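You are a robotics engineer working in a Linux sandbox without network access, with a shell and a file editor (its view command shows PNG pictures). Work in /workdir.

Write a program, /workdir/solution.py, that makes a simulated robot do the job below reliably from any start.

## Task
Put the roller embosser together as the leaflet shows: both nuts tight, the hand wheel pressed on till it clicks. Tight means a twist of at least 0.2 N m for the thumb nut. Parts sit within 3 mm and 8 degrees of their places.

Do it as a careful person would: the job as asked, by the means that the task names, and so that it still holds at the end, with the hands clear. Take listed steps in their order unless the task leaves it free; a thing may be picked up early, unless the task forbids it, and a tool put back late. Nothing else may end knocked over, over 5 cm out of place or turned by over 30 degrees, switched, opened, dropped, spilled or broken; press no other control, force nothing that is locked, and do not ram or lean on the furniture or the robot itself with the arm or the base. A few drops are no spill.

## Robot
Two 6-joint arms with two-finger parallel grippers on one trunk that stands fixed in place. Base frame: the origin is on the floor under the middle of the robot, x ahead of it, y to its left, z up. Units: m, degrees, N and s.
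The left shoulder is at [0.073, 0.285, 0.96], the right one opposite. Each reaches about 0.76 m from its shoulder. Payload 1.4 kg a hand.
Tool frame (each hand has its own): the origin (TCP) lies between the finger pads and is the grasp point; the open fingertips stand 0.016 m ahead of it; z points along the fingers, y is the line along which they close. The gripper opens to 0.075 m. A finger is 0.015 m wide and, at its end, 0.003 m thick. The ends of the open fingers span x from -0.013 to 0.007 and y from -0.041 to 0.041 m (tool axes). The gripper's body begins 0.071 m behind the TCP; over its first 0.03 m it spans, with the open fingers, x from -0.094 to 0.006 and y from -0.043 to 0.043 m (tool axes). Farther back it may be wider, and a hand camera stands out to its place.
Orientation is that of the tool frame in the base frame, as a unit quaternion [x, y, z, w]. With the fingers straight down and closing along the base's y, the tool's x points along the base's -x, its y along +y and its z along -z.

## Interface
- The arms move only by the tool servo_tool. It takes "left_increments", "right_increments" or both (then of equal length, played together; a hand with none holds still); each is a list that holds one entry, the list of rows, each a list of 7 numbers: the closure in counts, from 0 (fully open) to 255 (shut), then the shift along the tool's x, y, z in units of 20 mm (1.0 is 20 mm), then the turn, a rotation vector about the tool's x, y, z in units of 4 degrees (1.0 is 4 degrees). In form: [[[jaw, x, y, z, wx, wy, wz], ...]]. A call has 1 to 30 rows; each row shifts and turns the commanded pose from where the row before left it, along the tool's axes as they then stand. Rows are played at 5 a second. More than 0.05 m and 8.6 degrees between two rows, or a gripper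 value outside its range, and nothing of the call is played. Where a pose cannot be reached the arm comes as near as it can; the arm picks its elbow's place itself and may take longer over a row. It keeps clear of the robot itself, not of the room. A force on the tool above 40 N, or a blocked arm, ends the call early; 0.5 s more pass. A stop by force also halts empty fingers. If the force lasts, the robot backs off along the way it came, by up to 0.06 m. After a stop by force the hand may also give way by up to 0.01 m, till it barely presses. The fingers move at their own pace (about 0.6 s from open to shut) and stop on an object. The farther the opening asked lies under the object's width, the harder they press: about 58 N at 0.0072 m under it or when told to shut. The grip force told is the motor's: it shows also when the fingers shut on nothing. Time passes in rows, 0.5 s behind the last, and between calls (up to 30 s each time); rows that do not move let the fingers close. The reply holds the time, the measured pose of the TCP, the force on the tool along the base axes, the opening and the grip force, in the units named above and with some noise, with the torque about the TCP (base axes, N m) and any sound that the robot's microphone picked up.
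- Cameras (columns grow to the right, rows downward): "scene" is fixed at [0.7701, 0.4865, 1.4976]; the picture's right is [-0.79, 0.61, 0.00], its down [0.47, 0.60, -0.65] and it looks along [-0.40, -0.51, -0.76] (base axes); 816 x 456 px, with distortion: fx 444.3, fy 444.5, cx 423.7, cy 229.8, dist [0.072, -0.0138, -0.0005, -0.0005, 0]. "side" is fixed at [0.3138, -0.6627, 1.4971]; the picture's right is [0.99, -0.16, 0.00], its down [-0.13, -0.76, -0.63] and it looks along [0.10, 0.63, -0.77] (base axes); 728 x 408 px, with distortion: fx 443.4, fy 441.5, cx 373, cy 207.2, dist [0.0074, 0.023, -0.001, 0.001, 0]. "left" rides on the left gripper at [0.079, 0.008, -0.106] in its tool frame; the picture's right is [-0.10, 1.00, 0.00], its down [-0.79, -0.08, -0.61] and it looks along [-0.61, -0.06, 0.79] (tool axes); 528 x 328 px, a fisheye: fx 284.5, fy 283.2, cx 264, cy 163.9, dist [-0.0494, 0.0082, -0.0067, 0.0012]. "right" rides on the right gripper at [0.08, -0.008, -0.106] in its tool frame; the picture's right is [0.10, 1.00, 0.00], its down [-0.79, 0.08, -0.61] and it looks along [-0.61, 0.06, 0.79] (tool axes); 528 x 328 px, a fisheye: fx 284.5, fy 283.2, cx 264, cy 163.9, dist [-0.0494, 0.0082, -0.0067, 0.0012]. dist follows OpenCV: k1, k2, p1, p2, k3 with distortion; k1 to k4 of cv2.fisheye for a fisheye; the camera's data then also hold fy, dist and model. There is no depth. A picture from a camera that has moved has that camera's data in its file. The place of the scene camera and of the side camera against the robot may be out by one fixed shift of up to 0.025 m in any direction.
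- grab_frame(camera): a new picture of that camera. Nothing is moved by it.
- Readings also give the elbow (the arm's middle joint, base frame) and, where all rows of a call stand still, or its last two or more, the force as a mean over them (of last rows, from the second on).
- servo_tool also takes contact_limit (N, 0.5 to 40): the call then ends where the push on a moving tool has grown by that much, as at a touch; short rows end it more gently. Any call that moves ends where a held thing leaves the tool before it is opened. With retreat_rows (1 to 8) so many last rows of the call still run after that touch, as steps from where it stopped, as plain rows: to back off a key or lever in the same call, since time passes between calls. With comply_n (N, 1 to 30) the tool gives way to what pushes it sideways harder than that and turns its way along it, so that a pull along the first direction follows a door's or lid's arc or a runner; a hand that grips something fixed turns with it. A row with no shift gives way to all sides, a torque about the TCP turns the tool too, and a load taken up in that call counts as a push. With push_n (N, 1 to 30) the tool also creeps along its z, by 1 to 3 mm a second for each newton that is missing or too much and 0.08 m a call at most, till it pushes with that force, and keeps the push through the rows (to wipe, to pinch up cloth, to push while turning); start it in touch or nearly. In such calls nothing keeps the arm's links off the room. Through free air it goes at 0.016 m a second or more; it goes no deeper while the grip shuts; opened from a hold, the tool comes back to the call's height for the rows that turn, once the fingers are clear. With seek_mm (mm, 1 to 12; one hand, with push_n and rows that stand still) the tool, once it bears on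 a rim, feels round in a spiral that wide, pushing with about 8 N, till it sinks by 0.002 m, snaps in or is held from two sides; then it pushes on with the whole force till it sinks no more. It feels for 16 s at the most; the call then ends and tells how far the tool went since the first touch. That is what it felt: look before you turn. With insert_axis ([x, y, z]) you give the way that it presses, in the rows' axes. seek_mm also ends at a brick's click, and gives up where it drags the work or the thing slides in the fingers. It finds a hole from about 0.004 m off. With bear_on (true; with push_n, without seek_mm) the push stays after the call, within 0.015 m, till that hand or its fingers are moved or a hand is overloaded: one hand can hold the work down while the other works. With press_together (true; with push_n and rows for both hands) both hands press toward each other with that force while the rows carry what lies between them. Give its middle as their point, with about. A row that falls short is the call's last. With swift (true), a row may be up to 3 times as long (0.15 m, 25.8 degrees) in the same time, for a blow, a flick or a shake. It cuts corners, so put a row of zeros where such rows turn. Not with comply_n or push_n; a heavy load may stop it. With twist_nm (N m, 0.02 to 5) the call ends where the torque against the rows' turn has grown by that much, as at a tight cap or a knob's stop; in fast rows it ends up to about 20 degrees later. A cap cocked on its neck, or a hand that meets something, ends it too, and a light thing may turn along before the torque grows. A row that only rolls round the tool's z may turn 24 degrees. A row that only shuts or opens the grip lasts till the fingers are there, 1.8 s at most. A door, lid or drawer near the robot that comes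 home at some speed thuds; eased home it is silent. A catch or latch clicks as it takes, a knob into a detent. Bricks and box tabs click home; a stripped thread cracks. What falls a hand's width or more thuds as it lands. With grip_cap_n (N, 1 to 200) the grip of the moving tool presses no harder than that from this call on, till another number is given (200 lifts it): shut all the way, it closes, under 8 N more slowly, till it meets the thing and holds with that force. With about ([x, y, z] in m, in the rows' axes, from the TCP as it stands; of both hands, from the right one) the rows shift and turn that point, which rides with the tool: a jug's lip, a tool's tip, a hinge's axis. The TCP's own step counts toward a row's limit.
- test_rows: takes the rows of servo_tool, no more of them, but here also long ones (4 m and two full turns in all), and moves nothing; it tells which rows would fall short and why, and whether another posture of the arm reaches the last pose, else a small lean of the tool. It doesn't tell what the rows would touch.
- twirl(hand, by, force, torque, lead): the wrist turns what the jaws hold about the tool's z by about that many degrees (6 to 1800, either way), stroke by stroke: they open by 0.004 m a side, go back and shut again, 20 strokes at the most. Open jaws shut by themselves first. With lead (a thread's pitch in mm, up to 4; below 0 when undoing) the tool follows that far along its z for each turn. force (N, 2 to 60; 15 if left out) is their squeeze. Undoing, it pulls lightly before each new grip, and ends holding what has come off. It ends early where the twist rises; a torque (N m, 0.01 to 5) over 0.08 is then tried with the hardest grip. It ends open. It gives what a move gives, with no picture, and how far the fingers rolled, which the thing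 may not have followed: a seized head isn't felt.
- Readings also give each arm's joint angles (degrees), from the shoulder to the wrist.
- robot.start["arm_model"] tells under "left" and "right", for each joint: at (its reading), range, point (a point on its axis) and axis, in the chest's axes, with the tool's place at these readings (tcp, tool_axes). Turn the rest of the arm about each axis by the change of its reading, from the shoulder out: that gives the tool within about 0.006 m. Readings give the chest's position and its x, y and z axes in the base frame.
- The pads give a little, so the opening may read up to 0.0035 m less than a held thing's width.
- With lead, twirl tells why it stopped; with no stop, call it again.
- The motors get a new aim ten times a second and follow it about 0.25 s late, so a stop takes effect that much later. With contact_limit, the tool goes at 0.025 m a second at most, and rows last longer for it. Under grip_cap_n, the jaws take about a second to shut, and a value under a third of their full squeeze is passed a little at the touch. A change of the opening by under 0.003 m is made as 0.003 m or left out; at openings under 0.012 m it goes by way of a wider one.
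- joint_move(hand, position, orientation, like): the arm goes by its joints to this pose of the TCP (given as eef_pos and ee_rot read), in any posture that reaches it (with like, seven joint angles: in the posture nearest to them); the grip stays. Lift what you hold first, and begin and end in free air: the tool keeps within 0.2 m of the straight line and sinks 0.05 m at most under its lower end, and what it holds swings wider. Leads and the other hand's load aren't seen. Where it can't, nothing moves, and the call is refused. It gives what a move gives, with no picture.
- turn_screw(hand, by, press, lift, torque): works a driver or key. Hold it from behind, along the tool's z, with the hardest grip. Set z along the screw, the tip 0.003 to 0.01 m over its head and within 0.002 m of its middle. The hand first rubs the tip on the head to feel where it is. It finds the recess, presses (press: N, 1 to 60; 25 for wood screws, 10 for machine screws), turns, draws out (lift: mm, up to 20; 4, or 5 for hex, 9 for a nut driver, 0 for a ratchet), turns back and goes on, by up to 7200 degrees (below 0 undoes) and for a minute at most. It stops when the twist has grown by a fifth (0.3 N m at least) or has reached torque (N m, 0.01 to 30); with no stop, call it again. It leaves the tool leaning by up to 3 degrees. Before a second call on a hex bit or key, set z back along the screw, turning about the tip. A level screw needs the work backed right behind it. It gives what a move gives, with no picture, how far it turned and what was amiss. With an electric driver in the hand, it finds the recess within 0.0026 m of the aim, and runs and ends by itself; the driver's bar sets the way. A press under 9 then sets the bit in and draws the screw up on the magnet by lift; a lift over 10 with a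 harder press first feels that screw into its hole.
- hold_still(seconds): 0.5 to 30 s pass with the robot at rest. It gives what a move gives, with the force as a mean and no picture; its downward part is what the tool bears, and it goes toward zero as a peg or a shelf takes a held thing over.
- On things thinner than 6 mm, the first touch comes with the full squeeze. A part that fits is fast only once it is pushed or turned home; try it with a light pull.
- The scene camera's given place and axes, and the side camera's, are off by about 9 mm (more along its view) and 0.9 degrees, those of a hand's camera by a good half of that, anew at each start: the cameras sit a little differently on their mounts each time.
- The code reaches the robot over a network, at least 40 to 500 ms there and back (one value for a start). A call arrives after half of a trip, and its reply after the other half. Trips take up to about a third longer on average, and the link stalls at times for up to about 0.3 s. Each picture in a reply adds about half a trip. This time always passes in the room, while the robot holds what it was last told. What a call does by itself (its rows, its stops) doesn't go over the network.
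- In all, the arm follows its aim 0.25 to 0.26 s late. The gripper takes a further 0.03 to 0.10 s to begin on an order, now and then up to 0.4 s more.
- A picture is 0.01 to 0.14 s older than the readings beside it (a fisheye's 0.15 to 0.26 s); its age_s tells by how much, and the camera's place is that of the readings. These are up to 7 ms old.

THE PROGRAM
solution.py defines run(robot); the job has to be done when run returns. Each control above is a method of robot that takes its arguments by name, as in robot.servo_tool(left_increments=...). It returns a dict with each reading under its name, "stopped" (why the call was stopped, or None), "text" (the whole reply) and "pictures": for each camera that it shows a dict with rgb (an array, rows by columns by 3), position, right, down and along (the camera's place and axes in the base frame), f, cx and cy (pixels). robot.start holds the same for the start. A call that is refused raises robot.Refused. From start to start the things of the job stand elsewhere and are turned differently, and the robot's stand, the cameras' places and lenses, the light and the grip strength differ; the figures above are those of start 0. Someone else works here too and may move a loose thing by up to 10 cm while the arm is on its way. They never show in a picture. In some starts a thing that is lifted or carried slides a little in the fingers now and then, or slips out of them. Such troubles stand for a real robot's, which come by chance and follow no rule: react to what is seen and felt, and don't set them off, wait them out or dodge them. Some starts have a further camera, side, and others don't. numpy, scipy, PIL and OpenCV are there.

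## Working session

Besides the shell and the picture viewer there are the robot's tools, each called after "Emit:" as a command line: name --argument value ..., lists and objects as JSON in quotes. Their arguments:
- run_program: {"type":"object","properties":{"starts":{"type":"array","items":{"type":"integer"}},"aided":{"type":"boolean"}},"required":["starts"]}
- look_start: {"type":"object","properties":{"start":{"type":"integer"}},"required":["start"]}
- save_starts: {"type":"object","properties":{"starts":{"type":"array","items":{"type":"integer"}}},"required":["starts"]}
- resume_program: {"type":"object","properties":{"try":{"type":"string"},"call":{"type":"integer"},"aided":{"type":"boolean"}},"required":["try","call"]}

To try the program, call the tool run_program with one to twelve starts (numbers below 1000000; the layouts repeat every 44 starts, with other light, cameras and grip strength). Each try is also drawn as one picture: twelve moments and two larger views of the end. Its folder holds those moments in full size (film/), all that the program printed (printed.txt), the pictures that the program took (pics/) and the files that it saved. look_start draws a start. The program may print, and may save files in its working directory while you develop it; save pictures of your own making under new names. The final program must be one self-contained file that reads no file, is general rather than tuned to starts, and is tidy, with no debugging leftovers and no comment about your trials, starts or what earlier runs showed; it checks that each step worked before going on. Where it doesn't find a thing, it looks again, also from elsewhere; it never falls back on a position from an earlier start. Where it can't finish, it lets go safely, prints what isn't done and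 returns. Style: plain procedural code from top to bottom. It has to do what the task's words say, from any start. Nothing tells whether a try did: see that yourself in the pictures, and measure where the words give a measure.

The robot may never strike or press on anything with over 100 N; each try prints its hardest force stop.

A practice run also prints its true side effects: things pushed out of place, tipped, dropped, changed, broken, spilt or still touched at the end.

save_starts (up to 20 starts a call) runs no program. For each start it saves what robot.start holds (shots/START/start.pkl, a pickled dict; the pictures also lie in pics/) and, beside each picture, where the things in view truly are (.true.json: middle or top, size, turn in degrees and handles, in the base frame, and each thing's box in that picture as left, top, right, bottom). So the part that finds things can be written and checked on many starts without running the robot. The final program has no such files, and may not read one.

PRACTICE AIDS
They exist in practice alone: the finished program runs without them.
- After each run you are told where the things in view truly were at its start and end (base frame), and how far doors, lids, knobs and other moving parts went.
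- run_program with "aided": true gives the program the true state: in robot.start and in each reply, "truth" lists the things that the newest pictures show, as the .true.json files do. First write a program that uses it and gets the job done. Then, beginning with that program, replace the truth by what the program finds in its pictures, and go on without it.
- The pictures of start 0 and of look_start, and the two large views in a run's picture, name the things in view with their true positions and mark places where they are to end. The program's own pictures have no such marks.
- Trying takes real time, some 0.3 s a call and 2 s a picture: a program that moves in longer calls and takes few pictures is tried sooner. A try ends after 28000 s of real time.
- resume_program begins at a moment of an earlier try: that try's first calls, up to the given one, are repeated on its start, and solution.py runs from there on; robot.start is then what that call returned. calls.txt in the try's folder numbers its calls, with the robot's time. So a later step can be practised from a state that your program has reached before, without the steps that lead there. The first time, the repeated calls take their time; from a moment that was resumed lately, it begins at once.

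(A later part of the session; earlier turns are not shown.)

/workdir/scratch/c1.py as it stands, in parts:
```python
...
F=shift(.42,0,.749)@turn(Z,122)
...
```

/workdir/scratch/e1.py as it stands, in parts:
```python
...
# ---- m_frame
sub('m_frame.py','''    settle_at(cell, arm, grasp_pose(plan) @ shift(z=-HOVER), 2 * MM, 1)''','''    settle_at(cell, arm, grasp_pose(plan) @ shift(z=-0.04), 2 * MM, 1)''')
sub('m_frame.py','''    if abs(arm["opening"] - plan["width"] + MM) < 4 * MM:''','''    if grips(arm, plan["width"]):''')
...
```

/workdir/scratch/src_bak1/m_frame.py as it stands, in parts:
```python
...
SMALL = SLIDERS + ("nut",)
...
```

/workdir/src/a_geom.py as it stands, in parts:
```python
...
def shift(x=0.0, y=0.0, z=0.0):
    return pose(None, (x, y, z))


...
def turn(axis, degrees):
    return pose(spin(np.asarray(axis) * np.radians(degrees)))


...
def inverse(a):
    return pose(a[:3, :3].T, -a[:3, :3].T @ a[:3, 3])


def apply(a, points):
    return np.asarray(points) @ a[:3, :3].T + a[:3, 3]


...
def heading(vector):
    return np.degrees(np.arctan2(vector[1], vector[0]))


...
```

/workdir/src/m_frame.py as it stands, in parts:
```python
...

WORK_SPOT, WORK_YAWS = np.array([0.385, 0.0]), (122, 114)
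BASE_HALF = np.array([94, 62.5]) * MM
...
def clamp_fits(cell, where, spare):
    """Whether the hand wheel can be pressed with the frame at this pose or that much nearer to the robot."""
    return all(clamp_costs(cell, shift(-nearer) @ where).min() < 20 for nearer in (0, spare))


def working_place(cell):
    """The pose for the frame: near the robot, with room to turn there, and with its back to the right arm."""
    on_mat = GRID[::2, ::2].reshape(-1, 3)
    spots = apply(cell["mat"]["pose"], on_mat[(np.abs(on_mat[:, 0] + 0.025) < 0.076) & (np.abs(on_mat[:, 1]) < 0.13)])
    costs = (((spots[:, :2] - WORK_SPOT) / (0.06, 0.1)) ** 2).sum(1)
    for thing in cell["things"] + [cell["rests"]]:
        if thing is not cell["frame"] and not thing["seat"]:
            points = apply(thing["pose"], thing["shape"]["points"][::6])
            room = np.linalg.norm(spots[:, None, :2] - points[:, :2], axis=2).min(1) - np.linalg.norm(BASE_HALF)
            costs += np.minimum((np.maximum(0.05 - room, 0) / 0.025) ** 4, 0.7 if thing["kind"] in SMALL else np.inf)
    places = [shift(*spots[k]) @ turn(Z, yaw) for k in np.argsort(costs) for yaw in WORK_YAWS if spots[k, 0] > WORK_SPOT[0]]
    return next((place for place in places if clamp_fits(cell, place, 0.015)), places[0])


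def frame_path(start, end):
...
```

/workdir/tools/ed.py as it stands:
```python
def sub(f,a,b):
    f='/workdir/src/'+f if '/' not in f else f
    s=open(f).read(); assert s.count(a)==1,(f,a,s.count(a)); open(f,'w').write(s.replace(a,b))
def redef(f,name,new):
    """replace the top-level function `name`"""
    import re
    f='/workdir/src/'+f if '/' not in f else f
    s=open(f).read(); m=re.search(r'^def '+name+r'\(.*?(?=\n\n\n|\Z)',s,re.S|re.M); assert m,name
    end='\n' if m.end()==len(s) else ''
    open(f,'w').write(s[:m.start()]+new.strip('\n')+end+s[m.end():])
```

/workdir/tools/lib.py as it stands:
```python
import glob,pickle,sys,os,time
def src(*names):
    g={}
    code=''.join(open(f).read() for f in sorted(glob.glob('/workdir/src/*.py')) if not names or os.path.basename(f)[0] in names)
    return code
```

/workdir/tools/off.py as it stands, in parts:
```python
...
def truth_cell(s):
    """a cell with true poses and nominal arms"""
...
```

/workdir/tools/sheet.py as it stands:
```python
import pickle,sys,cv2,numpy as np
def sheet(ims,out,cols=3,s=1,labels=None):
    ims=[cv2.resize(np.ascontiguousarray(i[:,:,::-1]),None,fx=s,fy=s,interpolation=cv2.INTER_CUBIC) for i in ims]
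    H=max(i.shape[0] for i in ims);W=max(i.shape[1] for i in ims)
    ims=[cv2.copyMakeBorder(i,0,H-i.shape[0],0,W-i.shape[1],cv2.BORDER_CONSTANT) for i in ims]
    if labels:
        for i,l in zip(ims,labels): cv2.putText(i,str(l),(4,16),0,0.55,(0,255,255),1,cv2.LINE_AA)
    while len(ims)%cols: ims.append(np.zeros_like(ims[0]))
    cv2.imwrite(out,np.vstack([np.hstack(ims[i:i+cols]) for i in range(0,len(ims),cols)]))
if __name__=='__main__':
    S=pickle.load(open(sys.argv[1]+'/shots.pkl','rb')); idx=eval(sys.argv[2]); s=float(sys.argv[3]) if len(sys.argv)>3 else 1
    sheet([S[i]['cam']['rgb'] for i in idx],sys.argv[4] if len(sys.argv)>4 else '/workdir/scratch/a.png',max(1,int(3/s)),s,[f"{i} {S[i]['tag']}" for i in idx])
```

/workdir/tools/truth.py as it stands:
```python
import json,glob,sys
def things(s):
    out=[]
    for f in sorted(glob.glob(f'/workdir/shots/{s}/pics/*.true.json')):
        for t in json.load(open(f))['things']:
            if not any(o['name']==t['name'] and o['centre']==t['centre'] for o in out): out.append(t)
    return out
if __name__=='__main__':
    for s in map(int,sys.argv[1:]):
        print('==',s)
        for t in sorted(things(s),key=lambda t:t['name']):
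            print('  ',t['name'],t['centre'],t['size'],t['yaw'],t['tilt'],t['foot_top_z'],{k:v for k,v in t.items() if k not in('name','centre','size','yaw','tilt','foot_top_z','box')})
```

```bash
cd /workdir; cat src/f_find.py src/j_survey.py; cat scratch/p3.py tools/off.py tools/vw.py tools/ed.py
```

```text
# ---------------------------------------------------------------- finding the mat

TABLE_GUESS = 0.75
CAMERA_SPREAD = spread_of(1.2 * MM, 0.3)


def on_plane(camera, lines, height):
    """Where a camera's sight lines meet a level plane."""
    lines = lines @ camera[:3, :3].T
    return camera[:3, 3] + lines * ((height - camera[2, 3]) / np.minimum(lines[:, 2], -0.02))[:, None]


def balanced(view):
    """The picture's colours as shares of the table top's."""
    return cv2.GaussianBlur(view["rgb"], (0, 0), 0.9) / view["arm"]["white"].astype(np.float32)


def looks_green(colours):
    red, green, blue = np.moveaxis(colours, -1, 0)
    return (green > 1.15 * red) & (red > 0.42 * green) & (blue < 1.05 * green) & (green > 0.13) & (green < 0.65)


def table_samples(view):
    """A grid of pixels that may show the table, with their colours."""
    rows, columns = view["rgb"].shape[:2]
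    pixels = np.stack(np.meshgrid(np.arange(2, columns, 3), np.arange(2, rows, 3)), -1).reshape(-1, 2)
    x, y, _ = on_plane(view["camera"], sight_lines(view["lens"], pixels), TABLE_GUESS).T
    pixels = pixels[(x > 0.08) & (x < 0.85) & (np.abs(y) < 0.75)]
    return pixels, cv2.GaussianBlur(view["rgb"], (0, 0), 1.0)[pixels[:, 1], pixels[:, 0]].astype(float)


def find_white(arm, views):
    """Takes the table top as this camera's white; where it is overexposed, goes by the mat."""
    colours = np.vstack([table_samples(view)[1] for view in views])
    least = colours.min(1)
    white = np.median(colours[(least > 0.45 * colours.max(1)) & (least > 0.5 * np.percentile(least, 95)) & (colours[:, 1] > 0.7 * colours[:, 0])], axis=0)
    green = looks_green(colours / white)
    if white.max() > 240 and green.sum() > 100:
        white = np.maximum(white, np.median(colours[green], axis=0) / (0.27, 0.40, 0.345))
    arm["white"] = white


def find_mat(views):
    """A first pose of the mat and first tilts of the hands: green has to lie on the mat, and bare table beside it."""
    rng, groups = np.random.default_rng(0), []
    for view in views:
        pixels, colours = table_samples(view)
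        colours = colours / view["arm"]["white"]
        mask = cv2.morphologyEx(looks_green(balanced(view)).astype(np.uint8), cv2.MORPH_OPEN, np.ones((5, 5)))
        green = mask[pixels[:, 1], pixels[:, 0]] > 0
        bare = (colours.min(1) > 0.65) & (colours.max(1) < 1.2 * colours.min(1))
        if green.sum() > 100:
            chosen = np.r_[rng.permutation(np.flatnonzero(green))[:900], rng.permutation(np.flatnonzero(bare))[:900]]
            groups.append((view, sight_lines(view["lens"], pixels[chosen]), np.where(green[chosen], 1.0, -0.5)))
    if not groups:
        return None
    arms = list({view["arm"]["hand"]: view["arm"] for view in views}.values())
    inner = (MAT_HALF - MAT_RIM / 2) * MM

    def misfit(values, softness):
        for k, arm in enumerate(arms):
            arm["error"] = usual_error(arm, values[4 + 3 * k:7 + 3 * k])
        found = [values[4:] / 0.05, [(values[2] - TABLE_GUESS) / 0.03]]
        for view, lines, signs in groups:
            points = (on_plane(expected_camera(view), lines, values[2]) - values[:3]) @ spin(values[3] * Z)
            wrong = np.maximum((np.abs(points[:, :2]) - inner).max(1) * np.sign(signs), 0) / softness
            found.append(np.abs(signs) * wrong / np.sqrt(1 + wrong ** 2))
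        return np.concatenate(found)

    middle = np.vstack([on_plane(view["camera"], lines[signs > 0], TABLE_GUESS) for view, lines, signs in groups])
    values = np.r_[np.percentile(middle[:, :2], (3, 97), axis=0).mean(0), TABLE_GUESS, np.zeros(1 + 3 * len(arms))]
    for softness in (0.04, 0.015, 0.006):
        values = least_squares(misfit, values, args=(softness,), x_scale=0.01, max_nfev=8, ftol=1e-3).x
    misfit(values, 1)
    for view in views:
        view["camera"] = expected_camera(view)
    return make_thing("mat", pose(spin(values[3] * Z), values[:3]), spread_of(0.03, (0.001, 0.001, 5)))


def align_with_mat(views, mat, arms):
    """Fits the mat, the cameras and the arms' errors to the edge of the green, in pictures that show no other edge near it."""
    plain = []
    for view in views:
        red = np.clip(balanced(view)[:, :, :1], 0.3, 0.7)
        plain.append(dict(view, **edge_images((255 * np.dstack([red] * 3)).astype(np.uint8))))
        search_camera(plain[-1], [mat], [], spread_of(4 * MM, 1.5))
    for arm in arms:
        arm["error"] = usual_error(arm)
    adjust(plain, [mat], (4, 7, 6, 5, 4, 3, 3), [], CAMERA_SPREAD, arms)
    for view, fitted in zip(views, plain):
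        view["camera"] = fitted["camera"]


# ---------------------------------------------------------------- surveying the table

NEARLY_SHUT = 0.014
SURVEY_SPOTS = {"left": [(-50, 270), (140, 330), (80, 60), (-110, 60)],
                "right": [(-110, -80), (60, -170), (-70, -270), (150, -400), (20, -440), (-120, -430)]}


def first_views(cell):
    """The pictures of the start and one from each arm's resting place. They tell how the cameras sit and where the mat is."""
    views = [make_view(arm, cell["robot"].start["pictures"][arm["hand"]], arm["opening"]) for arm in cell["arms"]]
    ways = []
    for arm in cell["arms"]:
        arm["asked"] = NEARLY_SHUT
        way = through_joints(arm, park_joints(arm))
        ways.append((arm, way + way[-1:]))
    play(cell, ways)
    return views + [take_view(cell, arm) for arm in cell["arms"]]


def view_of(cell, arm, spot, distance, aside=0):
    park(cell, other_arm(cell, arm))
    if not arm["held"]:
        arm["asked"] = NEARLY_SHUT
    travel(cell, arm, viewpoint(cell, arm, spot, distance, aside)[0])
    return take_view(cell, arm)


def tour(cell, arm, aside=0):
    return [view_of(cell, arm, apply(cell["mat"]["pose"], (x * MM, y * MM, 0)), 0.29, aside) for x, y in SURVEY_SPOTS[arm["hand"]]]


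def best_viewer(cell, spot):
    return min((arm for arm in cell["arms"] if not arm["held"]), key=lambda arm: np.linalg.norm(spot - arm["shoulder"]))


def align(cell, view, doubted=None):
    """Fits a view's camera to the mat and to the parts that lie where they are known to."""
    known = [dict(thing, spread=spread_of(0.7 * MM, 0.5)) for thing in [cell["mat"]] + cell["things"]
             if thing is not doubted and not (thing["seat"] and doubted is cell["frame"])]
    known = [thing for thing in known if np.linalg.norm(thing["pose"][:3, 3] - view["camera"][:3, 3]) < 0.25 + thing["shape"]["radius"]]
    search_camera(view, known, known, spread_of(2 * MM, 0.5))
    adjust([view], known, (3, 3, 2), known, CAMERA_SPREAD)
    view["match"] = sum(thing["seen"] * thing["support"] for thing in known) / sum(thing["seen"] for thing in known)
    view["arm"]["beyond"] = gap(true_tool(view["arm"], view["read"]), view["camera"] @ inverse(view["arm"]["mount"]))


def prepare(cell, view):
    align(cell, view)
    study_colours(cell, view)
    return view


def missing(cell, kind):
    return COUNTS[kind] - sum(thing["kind"] == kind for thing in cell["things"])


def accept(cell, views, thing):
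    """Adds a part to those known, if it is borne out and in no other's place."""
    if not thing or thing["seen"] < 60 or thing["support"] < LEAST_SUPPORT[thing["kind"]] or thing["colour"] < -0.55:
        return False
    if any(overlap(thing, other) for other in cell["things"]):
        return False
    if thing["kind"] in ("flower", "wheel") and thing["pose"][:3, 0] @ cell["mat"]["pose"][:3, 1] > 0:
        thing["pose"] = thing["pose"] @ turn(Z, 180)
    cell["things"].append(thing)
    for view in views:
        cover(view, thing["shape"]["pieces"], thing["pose"], thing["shape"]["radius"])
    return True


def find_parts(cell, views, kind, closer_looks=0):
    """Finds the missing parts of a kind in the views, taking so many closer views of places that are in doubt."""
    images = [evidence(view, kind) for view in views]
    for place, turns in likely_places(cell, views, images, kind, 2 * missing(cell, kind) + 3):
        taken = any(distance_to(thing["shape"]["pieces"], apply(inverse(thing["pose"]), place + 0.01 * Z)[None])[0] < 0.006 for thing in cell["things"])
        if missing(cell, kind) and not taken:
            if closer_looks:
                distance = 0.19 if SHAPES[kind]["radius"] < 0.04 else 0.25
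                views.append(prepare(cell, view_of(cell, best_viewer(cell, place), place, distance, 30)))
                images.append(evidence(views[-1], kind))
                closer_looks -= 1
            accept(cell, views, fit_at(cell, views, images, kind, place, turns, cell["things"], 0.02 if kind == "double" else 0.008))


def fit_together(cell, views):
    """Fits the mat, the parts, the cameras and the arms' errors to each other."""
    mat, things = cell["mat"], cell["things"]
    mat["spread"] = spread_of(4 * MM, (0.001, 0.001, 2))
    for thing in things:
        level = np.abs(thing["pose"][2, :3]).max() > np.cos(np.radians(0.5)) and thing["kind"] != "bridge"
        thing["spread"] = spread_of(4 * MM, (0.1, 0.1, 4) if level else 4)
    for arm in cell["arms"]:
        arm["error"] = usual_error(arm)
    adjust(views, [mat] + things, (4, 4, 3, 2, 2, 2), things, CAMERA_SPREAD, cell["arms"])
    cell["ground"], cell["rests"] = make_thing("ground", mat["pose"]), make_thing("rests", mat["pose"])
    cell["leaflet"] = make_thing("leaflet", mat["pose"] @ LEAFLET_ON_MAT)


def study_views(cell, views):
    for arm in cell["arms"]:
        find_white(arm, [view for view in views if view["arm"] is arm])
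    cell["mat"] = find_mat(views)
    align_with_mat(views, cell["mat"], cell["arms"])
    fit_together(cell, views)
    for view in views:
        study_colours(cell, view)
    for kind in COUNTS:
        find_parts(cell, views, kind)
        if kind in ("frame", "feed"):
            for view in views:
                search_camera(view, [cell["mat"]] + cell["things"], cell["things"], spread_of(4 * MM, 1.2))
            fit_together(cell, views)
    fit_together(cell, views)
    for arm in cell["arms"]:
        arm["error weights"] = 0.5 * (arm["fit weights"] + arm["error weights"])


def survey(cell):
    """Finds the mat and the parts, and learns by how much each arm's readings are out."""
    views = first_views(cell)
    for arm in cell["arms"]:
        own = [view for view in views if view["arm"] is arm]
        find_mount(arm, own)
        find_white(arm, own)
    cell["mat"] = find_mat(views)
    if not cell["mat"]:
        raise Trouble("the mat with the kit was not found")
    for arm in cell["arms"]:
        views += tour(cell, arm)
    study_views(cell, views)
    for kind in COUNTS:
        if missing(cell, kind):
            find_parts(cell, views, kind, 3)
    if missing(cell, "frame"):
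        search(cell, "frame")
    if missing(cell, "frame"):
        raise Trouble("the frame was not found")
    cell["frame"] = next(thing for thing in cell["things"] if thing["kind"] == "frame")


def search(cell, kind, near=None):
    """Looks for a missing part: round the place where it was, then over the whole table, each time from other sides."""
    for aside in (0, 40, -40):
        views = []
        if near is not None:
            views += [prepare(cell, view_of(cell, best_viewer(cell, near), near + offset * Y, 0.3, aside)) for offset in (0.04, -0.04)]
            find_parts(cell, views, kind, 0)
        if missing(cell, kind):
            views += [prepare(cell, view) for arm in cell["arms"] if not arm["held"] for view in tour(cell, arm, aside)]
            find_parts(cell, views, kind, 0)
        if missing(cell, kind):
            find_parts(cell, views, kind, 4)
        if not missing(cell, kind):
            return
import sys; sys.path[:0]=['/workdir/tools']
from off import *
def clamp(tilt,ty,tz,side=-1,flare=-1):
    z=np.array([0,side*np.sin(np.radians(tilt)),-np.cos(np.radians(tilt))]);y=flare*X;R=np.c_[np.cross(y,z),y,z]
    return pose(R,np.array([92,ty,tz])*MM-.016*z)
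C=[clamp(30,31,42),clamp(40,29,42)]
for s in map(int,sys.argv[1:]):
    cell=truth_cell(s);F=cell['frame'];t0=time.time()
    goal=working_place(cell);o=f"{s} {(goal[:2,3]*1000).round()} {heading(goal[:,0]):.0f} "
    for _ in range(5):
        path=frame_path(F['pose'],goal)
        if len(path)<4: break
        for t in [t for t in cell['things'] if t['kind'] in SMALL and in_the_way(t,path)]:
            p=plan_aside(cell,t,[make_thing('frame',x) for x in path[::-6]])
            o+=f"aside {t['kind']} "+(f"{p['cost']:.0f} " if p else 'NONE ')
            if p: t['pose']=p['release']['pose']
        p=plan_drag(cell,path)
        if not p: o+='NODRAG ';break
        o+=f"{p['arm']['hand'][0]}{len(p['path'])}/{len(path)} ";F['pose']=p['path'][-1]
    o+=f'{time.time()-t0:.0f}s |';t0=time.time()
    for S in SEATS:
        t1=time.time();L=[t for t in cell['things'] if t['kind']==S['kind'] and not t['seat']]
        p=plan_move(cell,L,F['pose']@S['pose']);t=p['thing'] if p else L[0]
        o+=f" {S['kind'][:2]}"+(f"{p['arm']['hand'][0].upper()}{p['cost']:.0f}"+'*'*(p['moves']-1)+'~'*int(apart(p['skew'],np.eye(4))[1]/11) if p else 'NONE')+(f'({time.time()-t1:.0f}s)' if time.time()-t1>4 else '')
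        t['pose']=F['pose']@S['pose'];t['seat']=S
    o+=' | strokes '+str([max(len(stroke_for(a,(F['pose']@S['pose'])[:3,3])) for a in cell['arms'])*5-5 for S in SEATS[11:13]])
    o+=' clamp '+str(clamp_costs(cell,F['pose']).min(0).round())
    print(o,f'{time.time()-t0:.0f}s',flush=True)
# offline helpers
import sys; sys.path[:0]=['/workdir/tools']
from lib import *
exec(src())
from sheet import sheet
from truth import things as truth_of
np.set_printoptions(suppress=True,precision=2,linewidth=200)
U=np.array([1000]*3+[57.3]*3)
NAME={'embosser frame':'frame','half bearing':'half','double bearing':'double','spring pad':'pad','rubber roller':'rubber','flower roller':'flower','top bridge':'bridge','feed plate':'feed','thumb nut':'nut','hand wheel':'wheel'}
def drawn(view,things,others=None,s=2,g=0.7):
    im=cv2.resize((255*(view['rgb']/255)**g).astype(np.uint8),None,fx=s,fy=s,interpolation=cv2.INTER_CUBIC)
    for t in things:
        e=edges_of(view,t,*visible_outline(view,t,things if others is None else others))
        for u in e['pixels']: cv2.circle(im,(int(((u[0]+.5)*s-.5)*16),int(((u[1]+.5)*s-.5)*16)),8,(0,255,255),-1,cv2.LINE_AA,4)
    return im
def load_survey(path):
    R,A,T=pickle.load(open(path,'rb'))
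    for a in A: a.update(error=usual_error(a),mount=a['given mount'],held=None,beyond=np.zeros(6));a['error weights']=first_error_weights(a)
    V=[]
    for r in R:
        v=dict(r,arm=A[r['hand']=='right'],**edge_images(r['rgb']));v['camera']=expected_camera(v);V.append(v)
    return {'arms':A,'things':[],'fixed':[]},V
def report(cell,s,T=None):
    T=T or truth_of(s);mat=cell['mat'];T0=truth_of(s%44)
    w=[t for t in T0 if t['name']=='hand wheel'][0];M=shift(*w['centre'])@turn(Z,w['yaw']+180)@shift(-.026,.19,-.024);C=M@inverse(mat['pose']);out=[]
    for kind,n in COUNTS.items():
        F=[f for f in cell['things'] if f['kind']==kind];o=kind[:3]
        for f in F:
            c=apply(C@f['pose'],{'frame':(0,0,.056),'rubber':(.0095,0,0)}.get(kind,(0,0,0)))
            t=min((t for t in T if NAME.get(t['name'])==kind),key=lambda t:np.linalg.norm(c-t['centre']));d=np.linalg.norm(c-t['centre'])*1000
            tilt=angle_between(f['pose'][:3,2],Z);dt=abs(tilt-t['tilt'])
            if kind in('rubber','flower','wheel'): dt=0
            if kind=='frame': dt=abs((heading(f['pose'][:3,0])-t['yaw']+180)%360-180)
            if kind in('double','pad','nut'): dt=min(dt,abs(180-tilt-t['tilt']))
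            o+=f" {f['support']*100:.0f}"+(f"!!({d:.0f},{tilt:.0f}|{t['tilt']})" if d>4 or dt>8 else '')
        if len(F)<n: o+=' !!MISSING'
        out.append(o)
    return f"mat {mat['support']:.2f} {gap(M,mat['pose'])[:3]*1000} "+' '.join(out)
def truth_cell(s):
    """a cell with true poses and nominal arms"""
    T=truth_of(s);w=[t for t in T if t['name']=='hand wheel'][0];M=shift(*w['centre'])@turn(Z,w['yaw']+180)@shift(-.026,.19,-.024)
    st=pickle.load(open(f'/workdir/shots/{s}/start.pkl','rb'))
    cell=make_cell(type('R',(),{'start':st}))
    cell['mat']=make_thing('mat',M);cell.update(ground=make_thing("ground",M),rests=make_thing("rests",M),leaflet=make_thing("leaflet",M@LEAFLET_ON_MAT))
    for t in T:
        k=NAME.get(t['name'])
        if not k: continue
        R=turn(Z,t['yaw']);c=np.array(t['centre'])
        if k in('rubber','flower','wheel'): R=pose(M[:3,:3])@turn(Z,-90)
        elif t['tilt']==180: R=R@turn(X,180)
        elif abs(t['tilt']-90)<3: R=R@turn(Y,90)
        elif t['tilt']>1:
            b=beyond_mat(cell,c);o=M[:3,b.argmax()];o=o*np.sign(o@(c-M[:3,3]));tl=t['tilt']
            R=turn(np.cross(Z,o),min(tl,180-tl))@R@(turn(X,180) if tl>90 else np.eye(4))
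        P=shift(*c)@R@shift(*-np.array({'frame':(0,0,.056),'rubber':(.0095,0,0)}.get(k,(0,0,0))))
        cell['things'].append(make_thing(k,P))
    cell['frame']=[t for t in cell['things'] if t['kind']=='frame'][0]
    return cell
from off import *
def load_view(path):
    d=pickle.load(open(path,'rb'));arm=d['arm'];things=d['things']
    for t in things: t['shape']=SHAPES[t['kind']]
    arm['held']=things[d['held'][0]] if d['held'] else None
    v=dict(d['view'],arm=arm,**edge_images(d['view']['rgb']))
    M=d['mat'];cell=dict(arms=[arm],things=things,mat=make_thing('mat',M),ground=make_thing('ground',M),rests=make_thing('rests',M),leaflet=make_thing('leaflet',M@LEAFLET_ON_MAT),truth=d['truth'])
    cell['frame']=[t for t in things if t['kind']=='frame'][0]
    return cell,v
def nearest(cell,v,kind):
    tool=v['camera']@inverse(v['arm']['mount']);p=apply(tool,(0,0,.05))
    return min((t for t in cell['things'] if t['kind']==kind and not t['seat']),key=lambda t:np.linalg.norm(t['pose'][:3,3]-p))
def true_of(cell,t):
    return min((u for u in cell['truth'] if NAME.get(u['name'])==t['kind']),key=lambda u:np.linalg.norm(t['pose'][:3,3]-u['centre']))
def cut(view,t,things=(),others=None,r=36,s=4):
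    u=project(view['lens'],apply(inverse(view['camera']),t['pose'][:3,3][None]))[0]
    return cv2.getRectSubPix(drawn(view,things,others,s),(2*r*s,2*r*s),(float(u[0]*s),float(u[1]*s)))
def label(im,text):
    im=im.copy();cv2.putText(im,text,(2,12),0,.42,(255,255,0),1,cv2.LINE_AA);return im
def grid(ims,cols,name):
    ims=list(ims);ims+= [0*ims[0]]*(-len(ims)%cols)
    cv2.imwrite(name,np.vstack([np.hstack(ims[i:i+cols]) for i in range(0,len(ims),cols)])[:,:,::-1])
def sub(f,a,b):
    f='/workdir/src/'+f if '/' not in f else f
    s=open(f).read(); assert s.count(a)==1,(f,a,s.count(a)); open(f,'w').write(s.replace(a,b))
def redef(f,name,new):
    """replace the top-level function `name`"""
    import re
    f='/workdir/src/'+f if '/' not in f else f
    s=open(f).read(); m=re.search(r'^def '+name+r'\(.*?(?=\n\n\n|\Z)',s,re.S|re.M); assert m,name
    end='\n' if m.end()==len(s) else ''
    open(f,'w').write(s[:m.start()]+new.strip('\n')+end+s[m.end():])
```

```bash
cd /workdir; export OMP_NUM_THREADS=1 OPENBLAS_NUM_THREADS=1; cat > scratch/m1.py <<'E'
import sys; sys.path[:0]=['/workdir/tools']
from off import *
for s in range(44):
    c=truth_cell(s);M=c['mat']['pose'];F=c['frame']['pose']
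    print(s,(M[:2,3]*1000).round(),'%.0f'%heading(M[:3,0]),'frame',(F[:2,3]*1000).round(),'%.0f'%heading(F[:3,0]),'onmat',(apply(inverse(M),F[:3,3])[:2]*1000).round(),end=' | ' if s%2==0 else '\n')
c=truth_cell(0)
for t in c['things']: print(t['kind'],(apply(inverse(c['mat']['pose']),t['pose'][:3,3])*1000).round(),end='; ')
E
python3 scratch/m1.py; cat scratch/c1.py; python3 scratch/c1.py
```

```text
0 [500.   0.] 0 frame [457. -13.] -145 onmat [-43. -13.] | 1 [541.  60.] -0 frame [460. 102.] -174 onmat [-81.  42.]
2 [468.   6.] -1 frame [443.  -7.] -23 onmat [-25. -14.] | 3 [550. -48.] 0 frame [493. -46.] 129 onmat [-57.   2.]
4 [450. 100.] 0 frame [492. 115.] -167 onmat [42. 15.] | 5 [450. 100.] 0 frame [495.  91.] -90 onmat [45. -9.]
6 [451.  28.] -3 frame [482. -28.] 19 onmat [ 34. -54.] | 7 [453.  55.] -1 frame [394.  10.] -6 onmat [-59. -46.]
8 [450. -50.] 0 frame [434. -51.] 36 onmat [-16.  -1.] | 9 [515.  12.] -0 frame [527. -49.] 89 onmat [ 12. -61.]
10 [537. 114.] 1 frame [474.  70.] -77 onmat [-63. -42.] | 11 [450.  50.] 0 frame [416.   4.] -173 onmat [-34. -46.]
12 [550.  70.] -1 frame [591.  19.] -80 onmat [ 42. -51.] | 13 [448. -42.] 1 frame [389. -23.] 179 onmat [-58.  21.]
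14 [418. 128.] -3 frame [359. 111.] -159 onmat [-58. -20.] | 15 [450. 100.] 0 frame [376.  57.] 111 onmat [-74. -43.]
16 [350.  50.] 0 frame [353.  41.] 140 onmat [ 3. -9.] | 17 [394.  16.] -2 frame [440. -36.] 0 onmat [ 48. -50.]
18 [403. 124.] 2 frame [354.  90.] -79 onmat [-51. -32.] | 19 [350. 100.] 0 frame [312.  71.] 82 onmat [-38. -29.]
20 [340.   8.] 0 frame [363. -46.] 86 onmat [ 23. -54.] | 21 [350. 100.] 0 frame [325.  61.] -99 onmat [-25. -39.]
22 [400. 150.] 0 frame [344. 103.] 26 onmat [-56. -47.] | 23 [450. 100.] 0 frame [405.  52.] -100 onmat [-45. -48.]
24 [452. -45.] -0 frame [494. -27.] 141 onmat [42. 18.] | 25 [350.   0.] -0 frame [397. -57.] -2 onmat [ 47. -57.]
26 [442. 102.] 0 frame [395.  75.] 111 onmat [-47. -27.] | 27 [350.  50.] 0 frame [283.  46.] 174 onmat [-67.  -4.]
28 [550. -50.] 0 frame [485. -78.] 9 onmat [-65. -28.] | 29 [520. 109.] 1 frame [446.  73.] 37 onmat [-74. -34.]
30 [444.  66.] 1 frame [385.  66.] -120 onmat [-59.   2.] | 31 [535.  25.] -0 frame [585.  82.] 165 onmat [50. 57.]
32 [350. 150.] 0 frame [353. 160.] -90 onmat [ 3. 10.] | 33 [419.  27.] -1 frame [351.  20.] 35 onmat [-68.  -9.]
34 [492.  19.] 1 frame [529. -29.] 19 onmat [ 36. -48.] | 35 [503.  65.] -0 frame [459.  81.] -20 onmat [-44.  16.]
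36 [416. 140.] -1 frame [358. 118.] -10 onmat [-58. -23.] | 37 [509. 119.] 1 frame [489.  73.] -161 onmat [-20. -45.]
38 [400.   0.] 0 frame [335.  22.] -23 onmat [-65.  22.] | 39 [550. 100.] 0 frame [535.  85.] -124 onmat [-15. -15.]
40 [436. 107.] 1 frame [378. 132.] -87 onmat [-57.  26.] | 41 [400. 100.] -0 frame [381.  56.] 151 onmat [-19. -44.]
42 [400.  50.] 0 frame [443.  76.] -62 onmat [43. 26.] | 43 [450.   0.] 0 frame [388. -15.] 83 onmat [-62. -15.]
frame [-43. -13.   0.]; half [-120. -279.    7.]; double [ 165. -282.   11.]; half [-110. -342.    7.]; pad [-141. -226.    6.]; half [  22. -377.    7.]; double [-132. -414.    6.]; half [ -44. -180.    7.]; pad [ -70. -315.    6.]; rubber [-96. 250.  15.]; flower [-19. 250.  15.]; bridge [137. 224.   3.]; feed [ 100. -270.   13.]; nut [ -28. -399.   -4.]; nut [  30. -330.    5.]; wheel [  26. -190.   24.]; import sys; sys.path[:0]=['/workdir/tools']
from off import *
cell=truth_cell(5)
np.set_printoptions(precision=0)
for yaw in (100,110,122,135):
  for x in (.38,.39,.40,.41,.42,.44):
    o=f'{yaw} {x} '
    for y in (-.08,0,.08):
        F=shift(x,y,.749)@turn(Z,yaw)
        o+=str(clamp_costs(cell,F).ravel())+' '+str([max(len(stroke_for(a,(F@S['pose'])[:3,3])) for a in cell['arms'])*5-5 for S in SEATS[11:13]])+'  '
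    print(o)
F=shift(.42,0,.749)@turn(Z,122)
things=[make_thing('frame',F)]+[make_thing(s['kind'],F@s['pose']) for s in SEATS]
for c in clamp_poses():
    t=F@c
    print([max(m for m in range(-3,10) if needed_rise(tool,CLAMP_OPEN,things+[make_thing('ground',shift(.4,0,.749))],d,m*MM)<=0) for tool,d in((t,-t[:3,2]),(t@CLAMP_BACK,Z))],
          [ (th['kind']) for th in things if needed_rise(t,.0375,[th],-t[:3,2],-.5*MM)>0])
100 0.38 [ 9. 10. 13. inf inf inf] [180, 180]  [inf inf 25. inf inf inf] [180, 180]  [inf inf inf inf inf inf] [180, 180]  
100 0.39 [12. 12. 14. inf inf inf] [180, 180]  [inf inf inf inf inf inf] [180, 180]  [inf inf inf inf inf inf] [180, 180]  
100 0.4 [15. 14. 16. inf inf inf] [180, 180]  [inf inf inf inf inf inf] [180, 180]  [inf inf inf inf inf inf] [180, 180]  
100 0.41 [19. 18. 20. inf inf inf] [180, 180]  [inf inf inf inf inf inf] [180, 180]  [inf inf inf inf inf inf] [180, 180]  
100 0.42 [inf 23. 24. inf inf inf] [180, 180]  [inf inf inf inf inf inf] [180, 180]  [inf inf inf inf inf inf] [180, 180]  
100 0.44 [inf inf inf inf inf inf] [180, 180]  [inf inf inf inf inf inf] [180, 180]  [inf inf inf inf inf inf] [165, 180]  
110 0.38 [ 7. inf inf inf inf inf] [180, 180]  [ 7. inf inf inf inf inf] [180, 180]  [14. inf inf inf inf inf] [180, 180]  
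110 0.39 [ 7.  9. inf inf inf inf] [180, 180]  [ 7.  9. inf inf inf inf] [180, 180]  [19. 15. inf inf inf inf] [180, 180]  
110 0.4 [ 7.  9. 13. inf inf inf] [180, 180]  [ 7.  9. 13. inf inf inf] [180, 180]  [inf 21. 18. inf inf inf] [180, 180]  
110 0.41 [ 7.  9. 13. inf inf inf] [180, 180]  [ 7.  9. 13. inf inf inf] [180, 180]  [inf inf 24. inf inf inf] [180, 180]  
110 0.42 [ 7.  9. 13. inf inf inf] [180, 180]  [ 8.  9. 13. inf inf inf] [180, 180]  [inf inf inf inf inf inf] [180, 180]  
110 0.44 [ 7.  9. 13. inf inf inf] [180, 180]  [12. 12. 14. inf inf inf] [180, 180]  [inf inf inf inf inf inf] [150, 180]  
122 0.38 [inf inf inf inf inf inf] [180, 180]  [inf inf inf inf inf inf] [180, 180]  [inf inf inf inf inf inf] [180, 180]  
122 0.39 [ 6. inf inf inf inf inf] [180, 180]  [ 7. inf inf inf inf inf] [180, 180]  [ 7. inf inf inf inf inf] [180, 180]  
122 0.4 [ 6.  9. inf inf inf inf] [180, 180]  [ 7.  9. inf inf inf inf] [180, 180]  [ 7.  9. inf inf inf inf] [180, 180]  
122 0.41 [ 7.  9. 12. inf inf inf] [180, 180]  [ 7.  9. 12. inf inf inf] [180, 180]  [ 7.  9. 13. inf inf inf] [180, 180]  
122 0.42 [ 7.  9. 12. inf inf inf] [180, 180]  [ 7.  9. 12. inf inf inf] [180, 180]  [ 7.  9. 13. inf inf inf] [160, 180]  
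122 0.44 [ 7.  9. 12. inf inf inf] [180, 180]  [ 7.  9. 13. inf inf inf] [180, 180]  [ 7.  9. 13. inf inf inf] [150, 180]  
135 0.38 [inf inf inf inf inf inf] [180, 180]  [inf inf inf inf inf inf] [180, 180]  [inf inf inf inf inf inf] [180, 180]  
135 0.39 [ 6. inf inf inf inf inf] [180, 180]  [ 6. inf inf inf inf inf] [180, 180]  [ 6. inf inf inf inf inf] [180, 180]  
135 0.4 [ 6.  8. inf inf inf inf] [180, 180]  [ 6.  8. inf inf inf inf] [180, 180]  [ 6.  8. inf inf inf inf] [180, 180]  
135 0.41 [ 6.  8. 12. inf inf inf] [180, 180]  [ 6.  8. 12. inf inf inf] [180, 180]  [ 6.  9. 12. inf inf inf] [170, 180]  
135 0.42 [ 6.  8. 12. inf inf inf] [180, 180]  [ 6.  8. 12. inf inf inf] [180, 180]  [ 6.  9. 12. inf inf inf] [155, 180]  
135 0.44 [ 6.  8. 12. inf inf inf] [180, 180]  [ 6.  8. 12. inf inf inf] [150, 180]  [ 7.  9. 12. inf inf inf] [145, 180]  
[5, 6] ['half', 'double']
[4, 5] ['double']
[4, 6] ['double']
```

```bash
cd /workdir; export OMP_NUM_THREADS=1 OPENBLAS_NUM_THREADS=1; grep -n "GRID =" -A2 src/*.py; python3 - <<'E'
import sys; sys.path[:0]=['tools']
from ed import *
sub('m_frame.py','WORK_SPOT, WORK_YAWS = np.array([0.385, 0.0]), (122, 114)','WORK_SPOT, WORK_YAWS = np.array([0.39, 0.0]), (122, 114, 107)')
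redef('m_frame.py','working_place','''
def working_place(cell):
    """The pose for the frame: near the robot, with room to turn there, and with its back to the right arm."""
    spots = apply(cell["mat"]["pose"], [(x * MM, y * MM, 0) for x in range(-100, 53, 8) for y in range(-128, 129, 16)])
    costs = (((spots[:, :2] - WORK_SPOT) / (0.06, 0.1)) ** 2).sum(1) + 9 * (spots[:, 0] < WORK_SPOT[0] - 0.008)
    for thing in cell["things"] + [cell["rests"]]:
        if thing is not cell["frame"] and not thing["seat"]:
            points = apply(thing["pose"], thing["shape"]["points"][::6])
            room = np.linalg.norm(spots[:, None, :2] - points[:, :2], axis=2).min(1) - np.linalg.norm(BASE_HALF)
            costs += np.minimum((np.maximum(0.05 - room, 0) / 0.025) ** 4, 0.7 if thing["kind"] in SMALL else np.inf)
    ranked = sorted((cost + 0.02 * (WORK_YAWS[0] - yaw), k, yaw) for k, cost in enumerate(costs) for yaw in WORK_YAWS)
    places = [shift(*spots[k]) @ turn(Z, yaw) for _, k, yaw in ranked[:120]]
    return next((place for spare in (0.015, 0.006) for place in places if clamp_fits(cell, place, spare)), places[0])
''')
E
(timeout 560 python3 scratch/p3.py $(seq 0 2 43) > scratch/p3a.txt 2>&1 &) ; timeout 560 python3 scratch/p3.py $(seq 1 2 43) > scratch/p3b.txt 2>&1; sleep 5; sort -n scratch/p3a.txt scratch/p3b.txt
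```

```text
src/g_detect.py:23:GRID = np.stack(np.meshgrid(np.arange(-204, 261, 4), np.arange(-580, 561, 4), [0], indexing="ij"), -1)[:, :, 0] * MM
src/g_detect.py-24-
src/g_detect.py-25-
0 [408. -16.] 122 r28/28 0s | haR19 haR15 ruL21 doR4 doR43~ flL19 haR10 haR11 paR9 paR9 brL118*~~ nuR12 nuR11 feR22 whR15 | strokes [180, 180] clamp [ 7.  9. 12.] 4s
1 [441.  44.] 122 l23/23 0s | haR18 haR27 ruL21 doR21 doR134*~ flL18 haR11 haR16 paR9 paR14 brL15 nuR15 nuR91*~ feR89* whR16 | strokes [135, 180] clamp [ 7.  9. 13.] 10s
2 [424.   7.] 122 r37/37 0s | haR17 haR21 ruL21 doR4 doR8 flL13 haR10 haR12 paR9 paR13 brL11 nuR12 nuR14 feR22 whR15 | strokes [180, 180] clamp [ 7.  9. 13.] 2s
3 [450. -64.] 122 r9/9 0s | haR18 haR36~ ruL37 doR5 doR20~ flL17 haR10 haR10 paR8 paR10 brNONE nuR12 nuR10 feR84* whR15 | strokes [180, 180] clamp [ 7.  9. 12.] 7s
4 [406.  84.] 122 aside double 4 l28/28 2s | haR19 haR69~~~ ruL20 doR6 doL6 flL18 haR12 haL15 paR9 paL12 brL11 nuR14 nuR15 feR23 whR23 | strokes [180, 180] clamp [ 7.  9. 13.] 3s
5 [406.  84.] 122 aside double 5 l44/44 2s | haR17 haR28 ruL20 doL6 doR11 flL18 haR12 haL15 paR10 paR17 brL11 nuR15 nuR18 feR23 whR23 | strokes [180, 180] clamp [ 7.  9. 13.] 2s
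6 [430.  13.] 122 r32/32 0s | haR19 haR24 ruL21 doR6 doL149*~(6s) flL13 haR11 haR13 paR9 paR10 brL10 nuR13 nuR12 feR16 whR15 | strokes [180, 180] clamp [ 7.  9. 13.] 8s
7 [409.  40.] 122 aside double 15 r34/34 3s | haR19 haR24 ruL21 doR4 doR6 flL18 haR11 haR13 paR9 paR11 brL10 nuR12 nuR11 feR22 whR17 | strokes [180, 180] clamp [ 7.  9. 13.] 2s
8 [406. -50.] 122 r25/25 0s | haR16 haR13 ruL21 doR5 doR38~~ flL21 haR10 haR11 paR11 paR21 brL14 nuR10 nuR10 feR13 whR15 | strokes [180, 180] clamp [ 7.  9. 12.] 4s
9 [415.  -4.] 122 r23/23 0s | haR16 haR47~ ruL21 doR5 doR7 flL19 haR10 haR12 paR7 paR12 brL124* nuR12 nuR11 feR73* whR15 | strokes [180, 180] clamp [ 7.  9. 12.] 5s
10 [438.  48.] 122 aside half 15 l40/42 l4/4 4s | haR18 haR27 ruL20 doL12 doR33~ flL18 haR11 haR16 paR9 paR17 brL26 nuR14 nuR28 feR81* whR20 | strokes [135, 180] clamp [ 7.  9. 13.] 3s
11 [414.  34.] 122 l20/20 0s | haR16 haR23 ruL21 doR6 doL7 flL18 haR11 haR13 paR9 paR44~ brL8 nuR13 nuR13 feR22 whR16 | strokes [180, 180] clamp [ 7.  9. 13.] 3s
12 [450.  56.] 122 aside double 5 l43/54 l13/13 2s | haR19 haR30 ruL21 doR6 doR12 flL18 haR12 haR16 paR11 paR16 brL34 nuR22 nuR26 feR160** whR19 | strokes [135, 180] clamp [ 7.  9. 13.] 4s
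13 [404. -43.] 122 aside double 7 r17/17 2s | haR18 haR14 ruL21 doR5 doR10 flL21 haR10 haR11 paR7 paR10 brL22 nuR10 nuR10 feR13 whR15 | strokes [180, 180] clamp [ 7.  9. 12.] 2s
14 [405. 113.] 122 l25/25 0s | haR17 haL23 ruL15 doL7 doR130* flL13 haL13 haL38~ paR10 paR22 brL10 nuR15 nuR22 feR70* whL54 | strokes [180, 180] clamp [ 7.  9. 13.] 7s
15 [406.  84.] 122 r9/9 0s | haR16 haR27 ruL20 doR8 doR49~~ flL18 haR12 haL15 paR10 paL14 brL27~ nuR15 nuR16 feR23 whR23 | strokes [180, 180] clamp [ 7.  9. 13.] 3s
16 [402.  34.] 114 r13/13 0s | haR17 haR82* ruL21 doR6 doL61 flL18 haR11 haR64* paR8 paR13 brL9 nuR12 nuR13 feR15 whR18 | strokes [180, 180] clamp [ 7.  9. 13.] 11s
17 [429.  -1.] 122 r34/34 0s | haR17 haR20 ruL21 doR5 doL6 flL19 haR10 haR13 paR8 paR12 brL8 nuR12 nuR12 feR22 whR15 | strokes [180, 180] clamp [ 7.  9. 13.] 2s
18 [416. 108.] 122 l45/45 0s | haR17 haR47 ruL20 doR7 doL25~(4s) flL13 haL13 haL38~ paR14 paR23 brL7 nuR17 nuR21 feR70* whR28 | strokes [180, 180] clamp [ 7.  9. 13.] 9s
19 [402.  84.] 114 l20/20 0s | haR18 haR29 ruL20 doL10 doR49~~~ flL18 haL13 haR65* paL52~~ paR80* brL6 nuR13 nuR16 feR23 whR35 | strokes [180, 180] clamp [11. 10. 13.] 9s
20 [392.   8.] 107 r13/13 0s | haR20 haR76* ruL21 doR6 doR37~ flL13 haR11 haR65* paR7 paR43~~ brL6 nuR10 nuR11 feR12 whR15 | strokes [180, 180] clamp [ 9. 10. 13.] 10s
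21 [402.  84.] 114 aside double 6 l42/43 3s | haR25 haL39~ ruL20 doL6 doR10 flL18 haR13 haR66* paR9 paR83*~ brL11 nuR14 nuR22 feR23 whR32 | strokes [180, 180] clamp [ 7.  9. inf] 9s
22 [404. 134.] 122 aside double 5 l31/31 3s | haR18 haL155*~(11s) ruL20 doL6 doR124* flL18 haL13 haL19 paL11 paR77* brL6 nuL17 nuR25 feR69* whL38 | strokes [180, 180] clamp [ 7.  9. 13.] 19s
23 [406.  84.] 122 l36/36 0s | haR19 haR30 ruL20 doR10 doL26 flL18 haR12 haL15 paR9 paL14 brL10 nuR17 nuR24 feR23 whR23 | strokes [180, 180] clamp [ 7.  9. 13.] 4s
24 [408. -45.] 122 aside double 8 l16/16 2s | haR17 haR143*(8s) ruL21 doR5 doR9 flL21 haR10 haR11 paR8 paR9 brL9 nuR10 nuR10 feR13 whR15 | strokes [180, 180] clamp [ 7.  9. 12.] 10s
25 [402.  -0.] 114 r34/34 0s | haR19 haR16 ruL21 doR10 doR39~~ flL19 haR11 haR65* paR7 paR13 brL7 nuR10 nuR11 feR13 whR15 | strokes [180, 180] clamp [ 7.  9. 13.] 6s
26 [406.  86.] 122 aside double 10 r6/6 2s | haR17 haR53 ruL20 doR6 doR12 flL13 haR12 haL15 paR9 paL13 brL12 nuR15 nuR18 feR24 whR24 | strokes [180, 180] clamp [ 7.  9. 13.] 3s
27 [402.  34.] 114 aside double 5 r29/29 3s | haR19 haR25 ruL21 doR5 doL31~ flL18 haR11 haR64* paR7 paR36~~ brL7 nuR12 nuR12 feR15 whR18 | strokes [180, 180] clamp [ 7.  9. 13.] 6s
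28 [450. -66.] 122 r32/32 0s | haR17 haR15 ruL37 doR35~ doR50~~ flL37 haR10 haR10 paR9 paR10 brNONE nuR22 nuR30 feR84* whR15 | strokes [180, 180] clamp [ 7.  9. 12.] 8s
29 [420.  91.] 122 l24/24 0s | haR17 haR158*~(9s) ruL21 doR6 doR37 flL13 haR12 haR17 paR10 paR18 brL24 nuR17 nuR23 feR147** whR22 | strokes [180, 180] clamp [ 7.  9. 13.] 12s
30 [408.  49.] 122 r32/32 0s | haR18 haR26 ruL21 doR7 doR18 flL18 haR11 haR13 paR11 paR13 brL11 nuR13 nuR11 feR22 whR16 | strokes [180, 180] clamp [ 7.  9. 13.] 2s
31 [435.   9.] 122 aside double 6 l30/30 2s | haR19 haR24 ruL21 doR6 doL6 flL19 haR11 haR12 paR10 paR110*~~ brL26 nuR13 nuR11 feR81* whR15 | strokes [180, 180] clamp [ 7.  9. 13.] 5s
32 [402. 118.] 114 aside double 5 l44/44 2s | haL45~ haR75*(4s) ruL20 doL6 doR17 flL18 haR13 haL34~ paR10 paL16 brL8 nuL12 nuR25 feL27 whL27 | strokes [180, 180] clamp [inf 21. 18.] 8s
33 [407.  12.] 122 l28/28 0s | haR16 haR41~~ ruL21 doR9 doR132*(4s) flL13 haR10 haR13 paR7 paR66* brL14 nuR12 nuR11 feR14 whR15 | strokes [180, 180] clamp [ 7.  9. 12.] 9s
34 [408.   1.] 122 aside double 14 r38/38 3s | haR19 haR15 ruL21 doR6 doR7 flL18 haR10 haR12 paR8 paR13 brL8 nuR12 nuR11 feR22 whR15 | strokes [180, 180] clamp [ 7.  9. 12.] 2s
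35 [411.  49.] 122 l40/40 0s | haR17 haR26 ruL21 doR13 doR31 flL18 haR11 haR13 paR11 paR16 brL109* nuR13 nuR13 feR22 whR16 | strokes [180, 180] clamp [ 7.  9. 13.] 4s
36 [404. 125.] 122 l37/37 0s | haR17 haR40 ruL15 doR8 doL14 flL13 haL13 haL24 paR13 paL36~~ brL8 nuR17 nuR25 feR69* whL40 | strokes [180, 180] clamp [ 7.  9. 13.] 4s
37 [410.  53.] 122 aside half 7 l29/29 4s | haR18 haR24 ruL20 doR7 doR9 flL13 haR12 haR13 paR11 paR15 brL19 nuR14 nuR31 feR82* whR20 | strokes [180, 180] clamp [ 7.  9. 13.] 3s
38 [404. -16.] 122 aside double 5 r43/43 2s | haR17 haR15 ruL21 doR7 doL6 flL19 haR10 haR11 paR8 paR75* brL8 nuR11 nuR10 feR13 whR15 | strokes [180, 180] clamp [ 7.  9. 12.] 4s
39 [450.  84.] 122 aside double 7 l34/37 l5/5 3s | haR29 haR56~ ruL21 doR9 doR132*(4s) flL18 haR15 haR23 paR13 paR20 brL146*~~ nuR22 nuR22 feR160** whR21 | strokes [140, 180] clamp [ 7.  9. 13.] 11s
40 [400.  90.] 114 l43/43 0s | haR17 haR29 ruL21 doR6 doR25 flL13 haR12 haL15 paR10 paR22 brL8 nuR13 nuR19 feR23 whR27 | strokes [180, 180] clamp [12. 10. 13.] 2s
41 [404.  84.] 122 l13/13 0s | haR19 haR191**(12s) ruL20 doL6 doR13 flL18 haR13 haL40~ paR11 paR17 brL9 nuR14 nuR14 feR23 whR26 | strokes [180, 180] clamp [ 7.  9. 13.] 14s
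43 [406. -16.] 122 r13/13 0s | haR19 haR15 ruL21 doR5 doR46 flL19 haR10 haR11 paR7 paR8 brL9 nuR11 nuR10 feR13 whR15 | strokes [180, 180] clamp [ 7.  9. 12.] 2s
```

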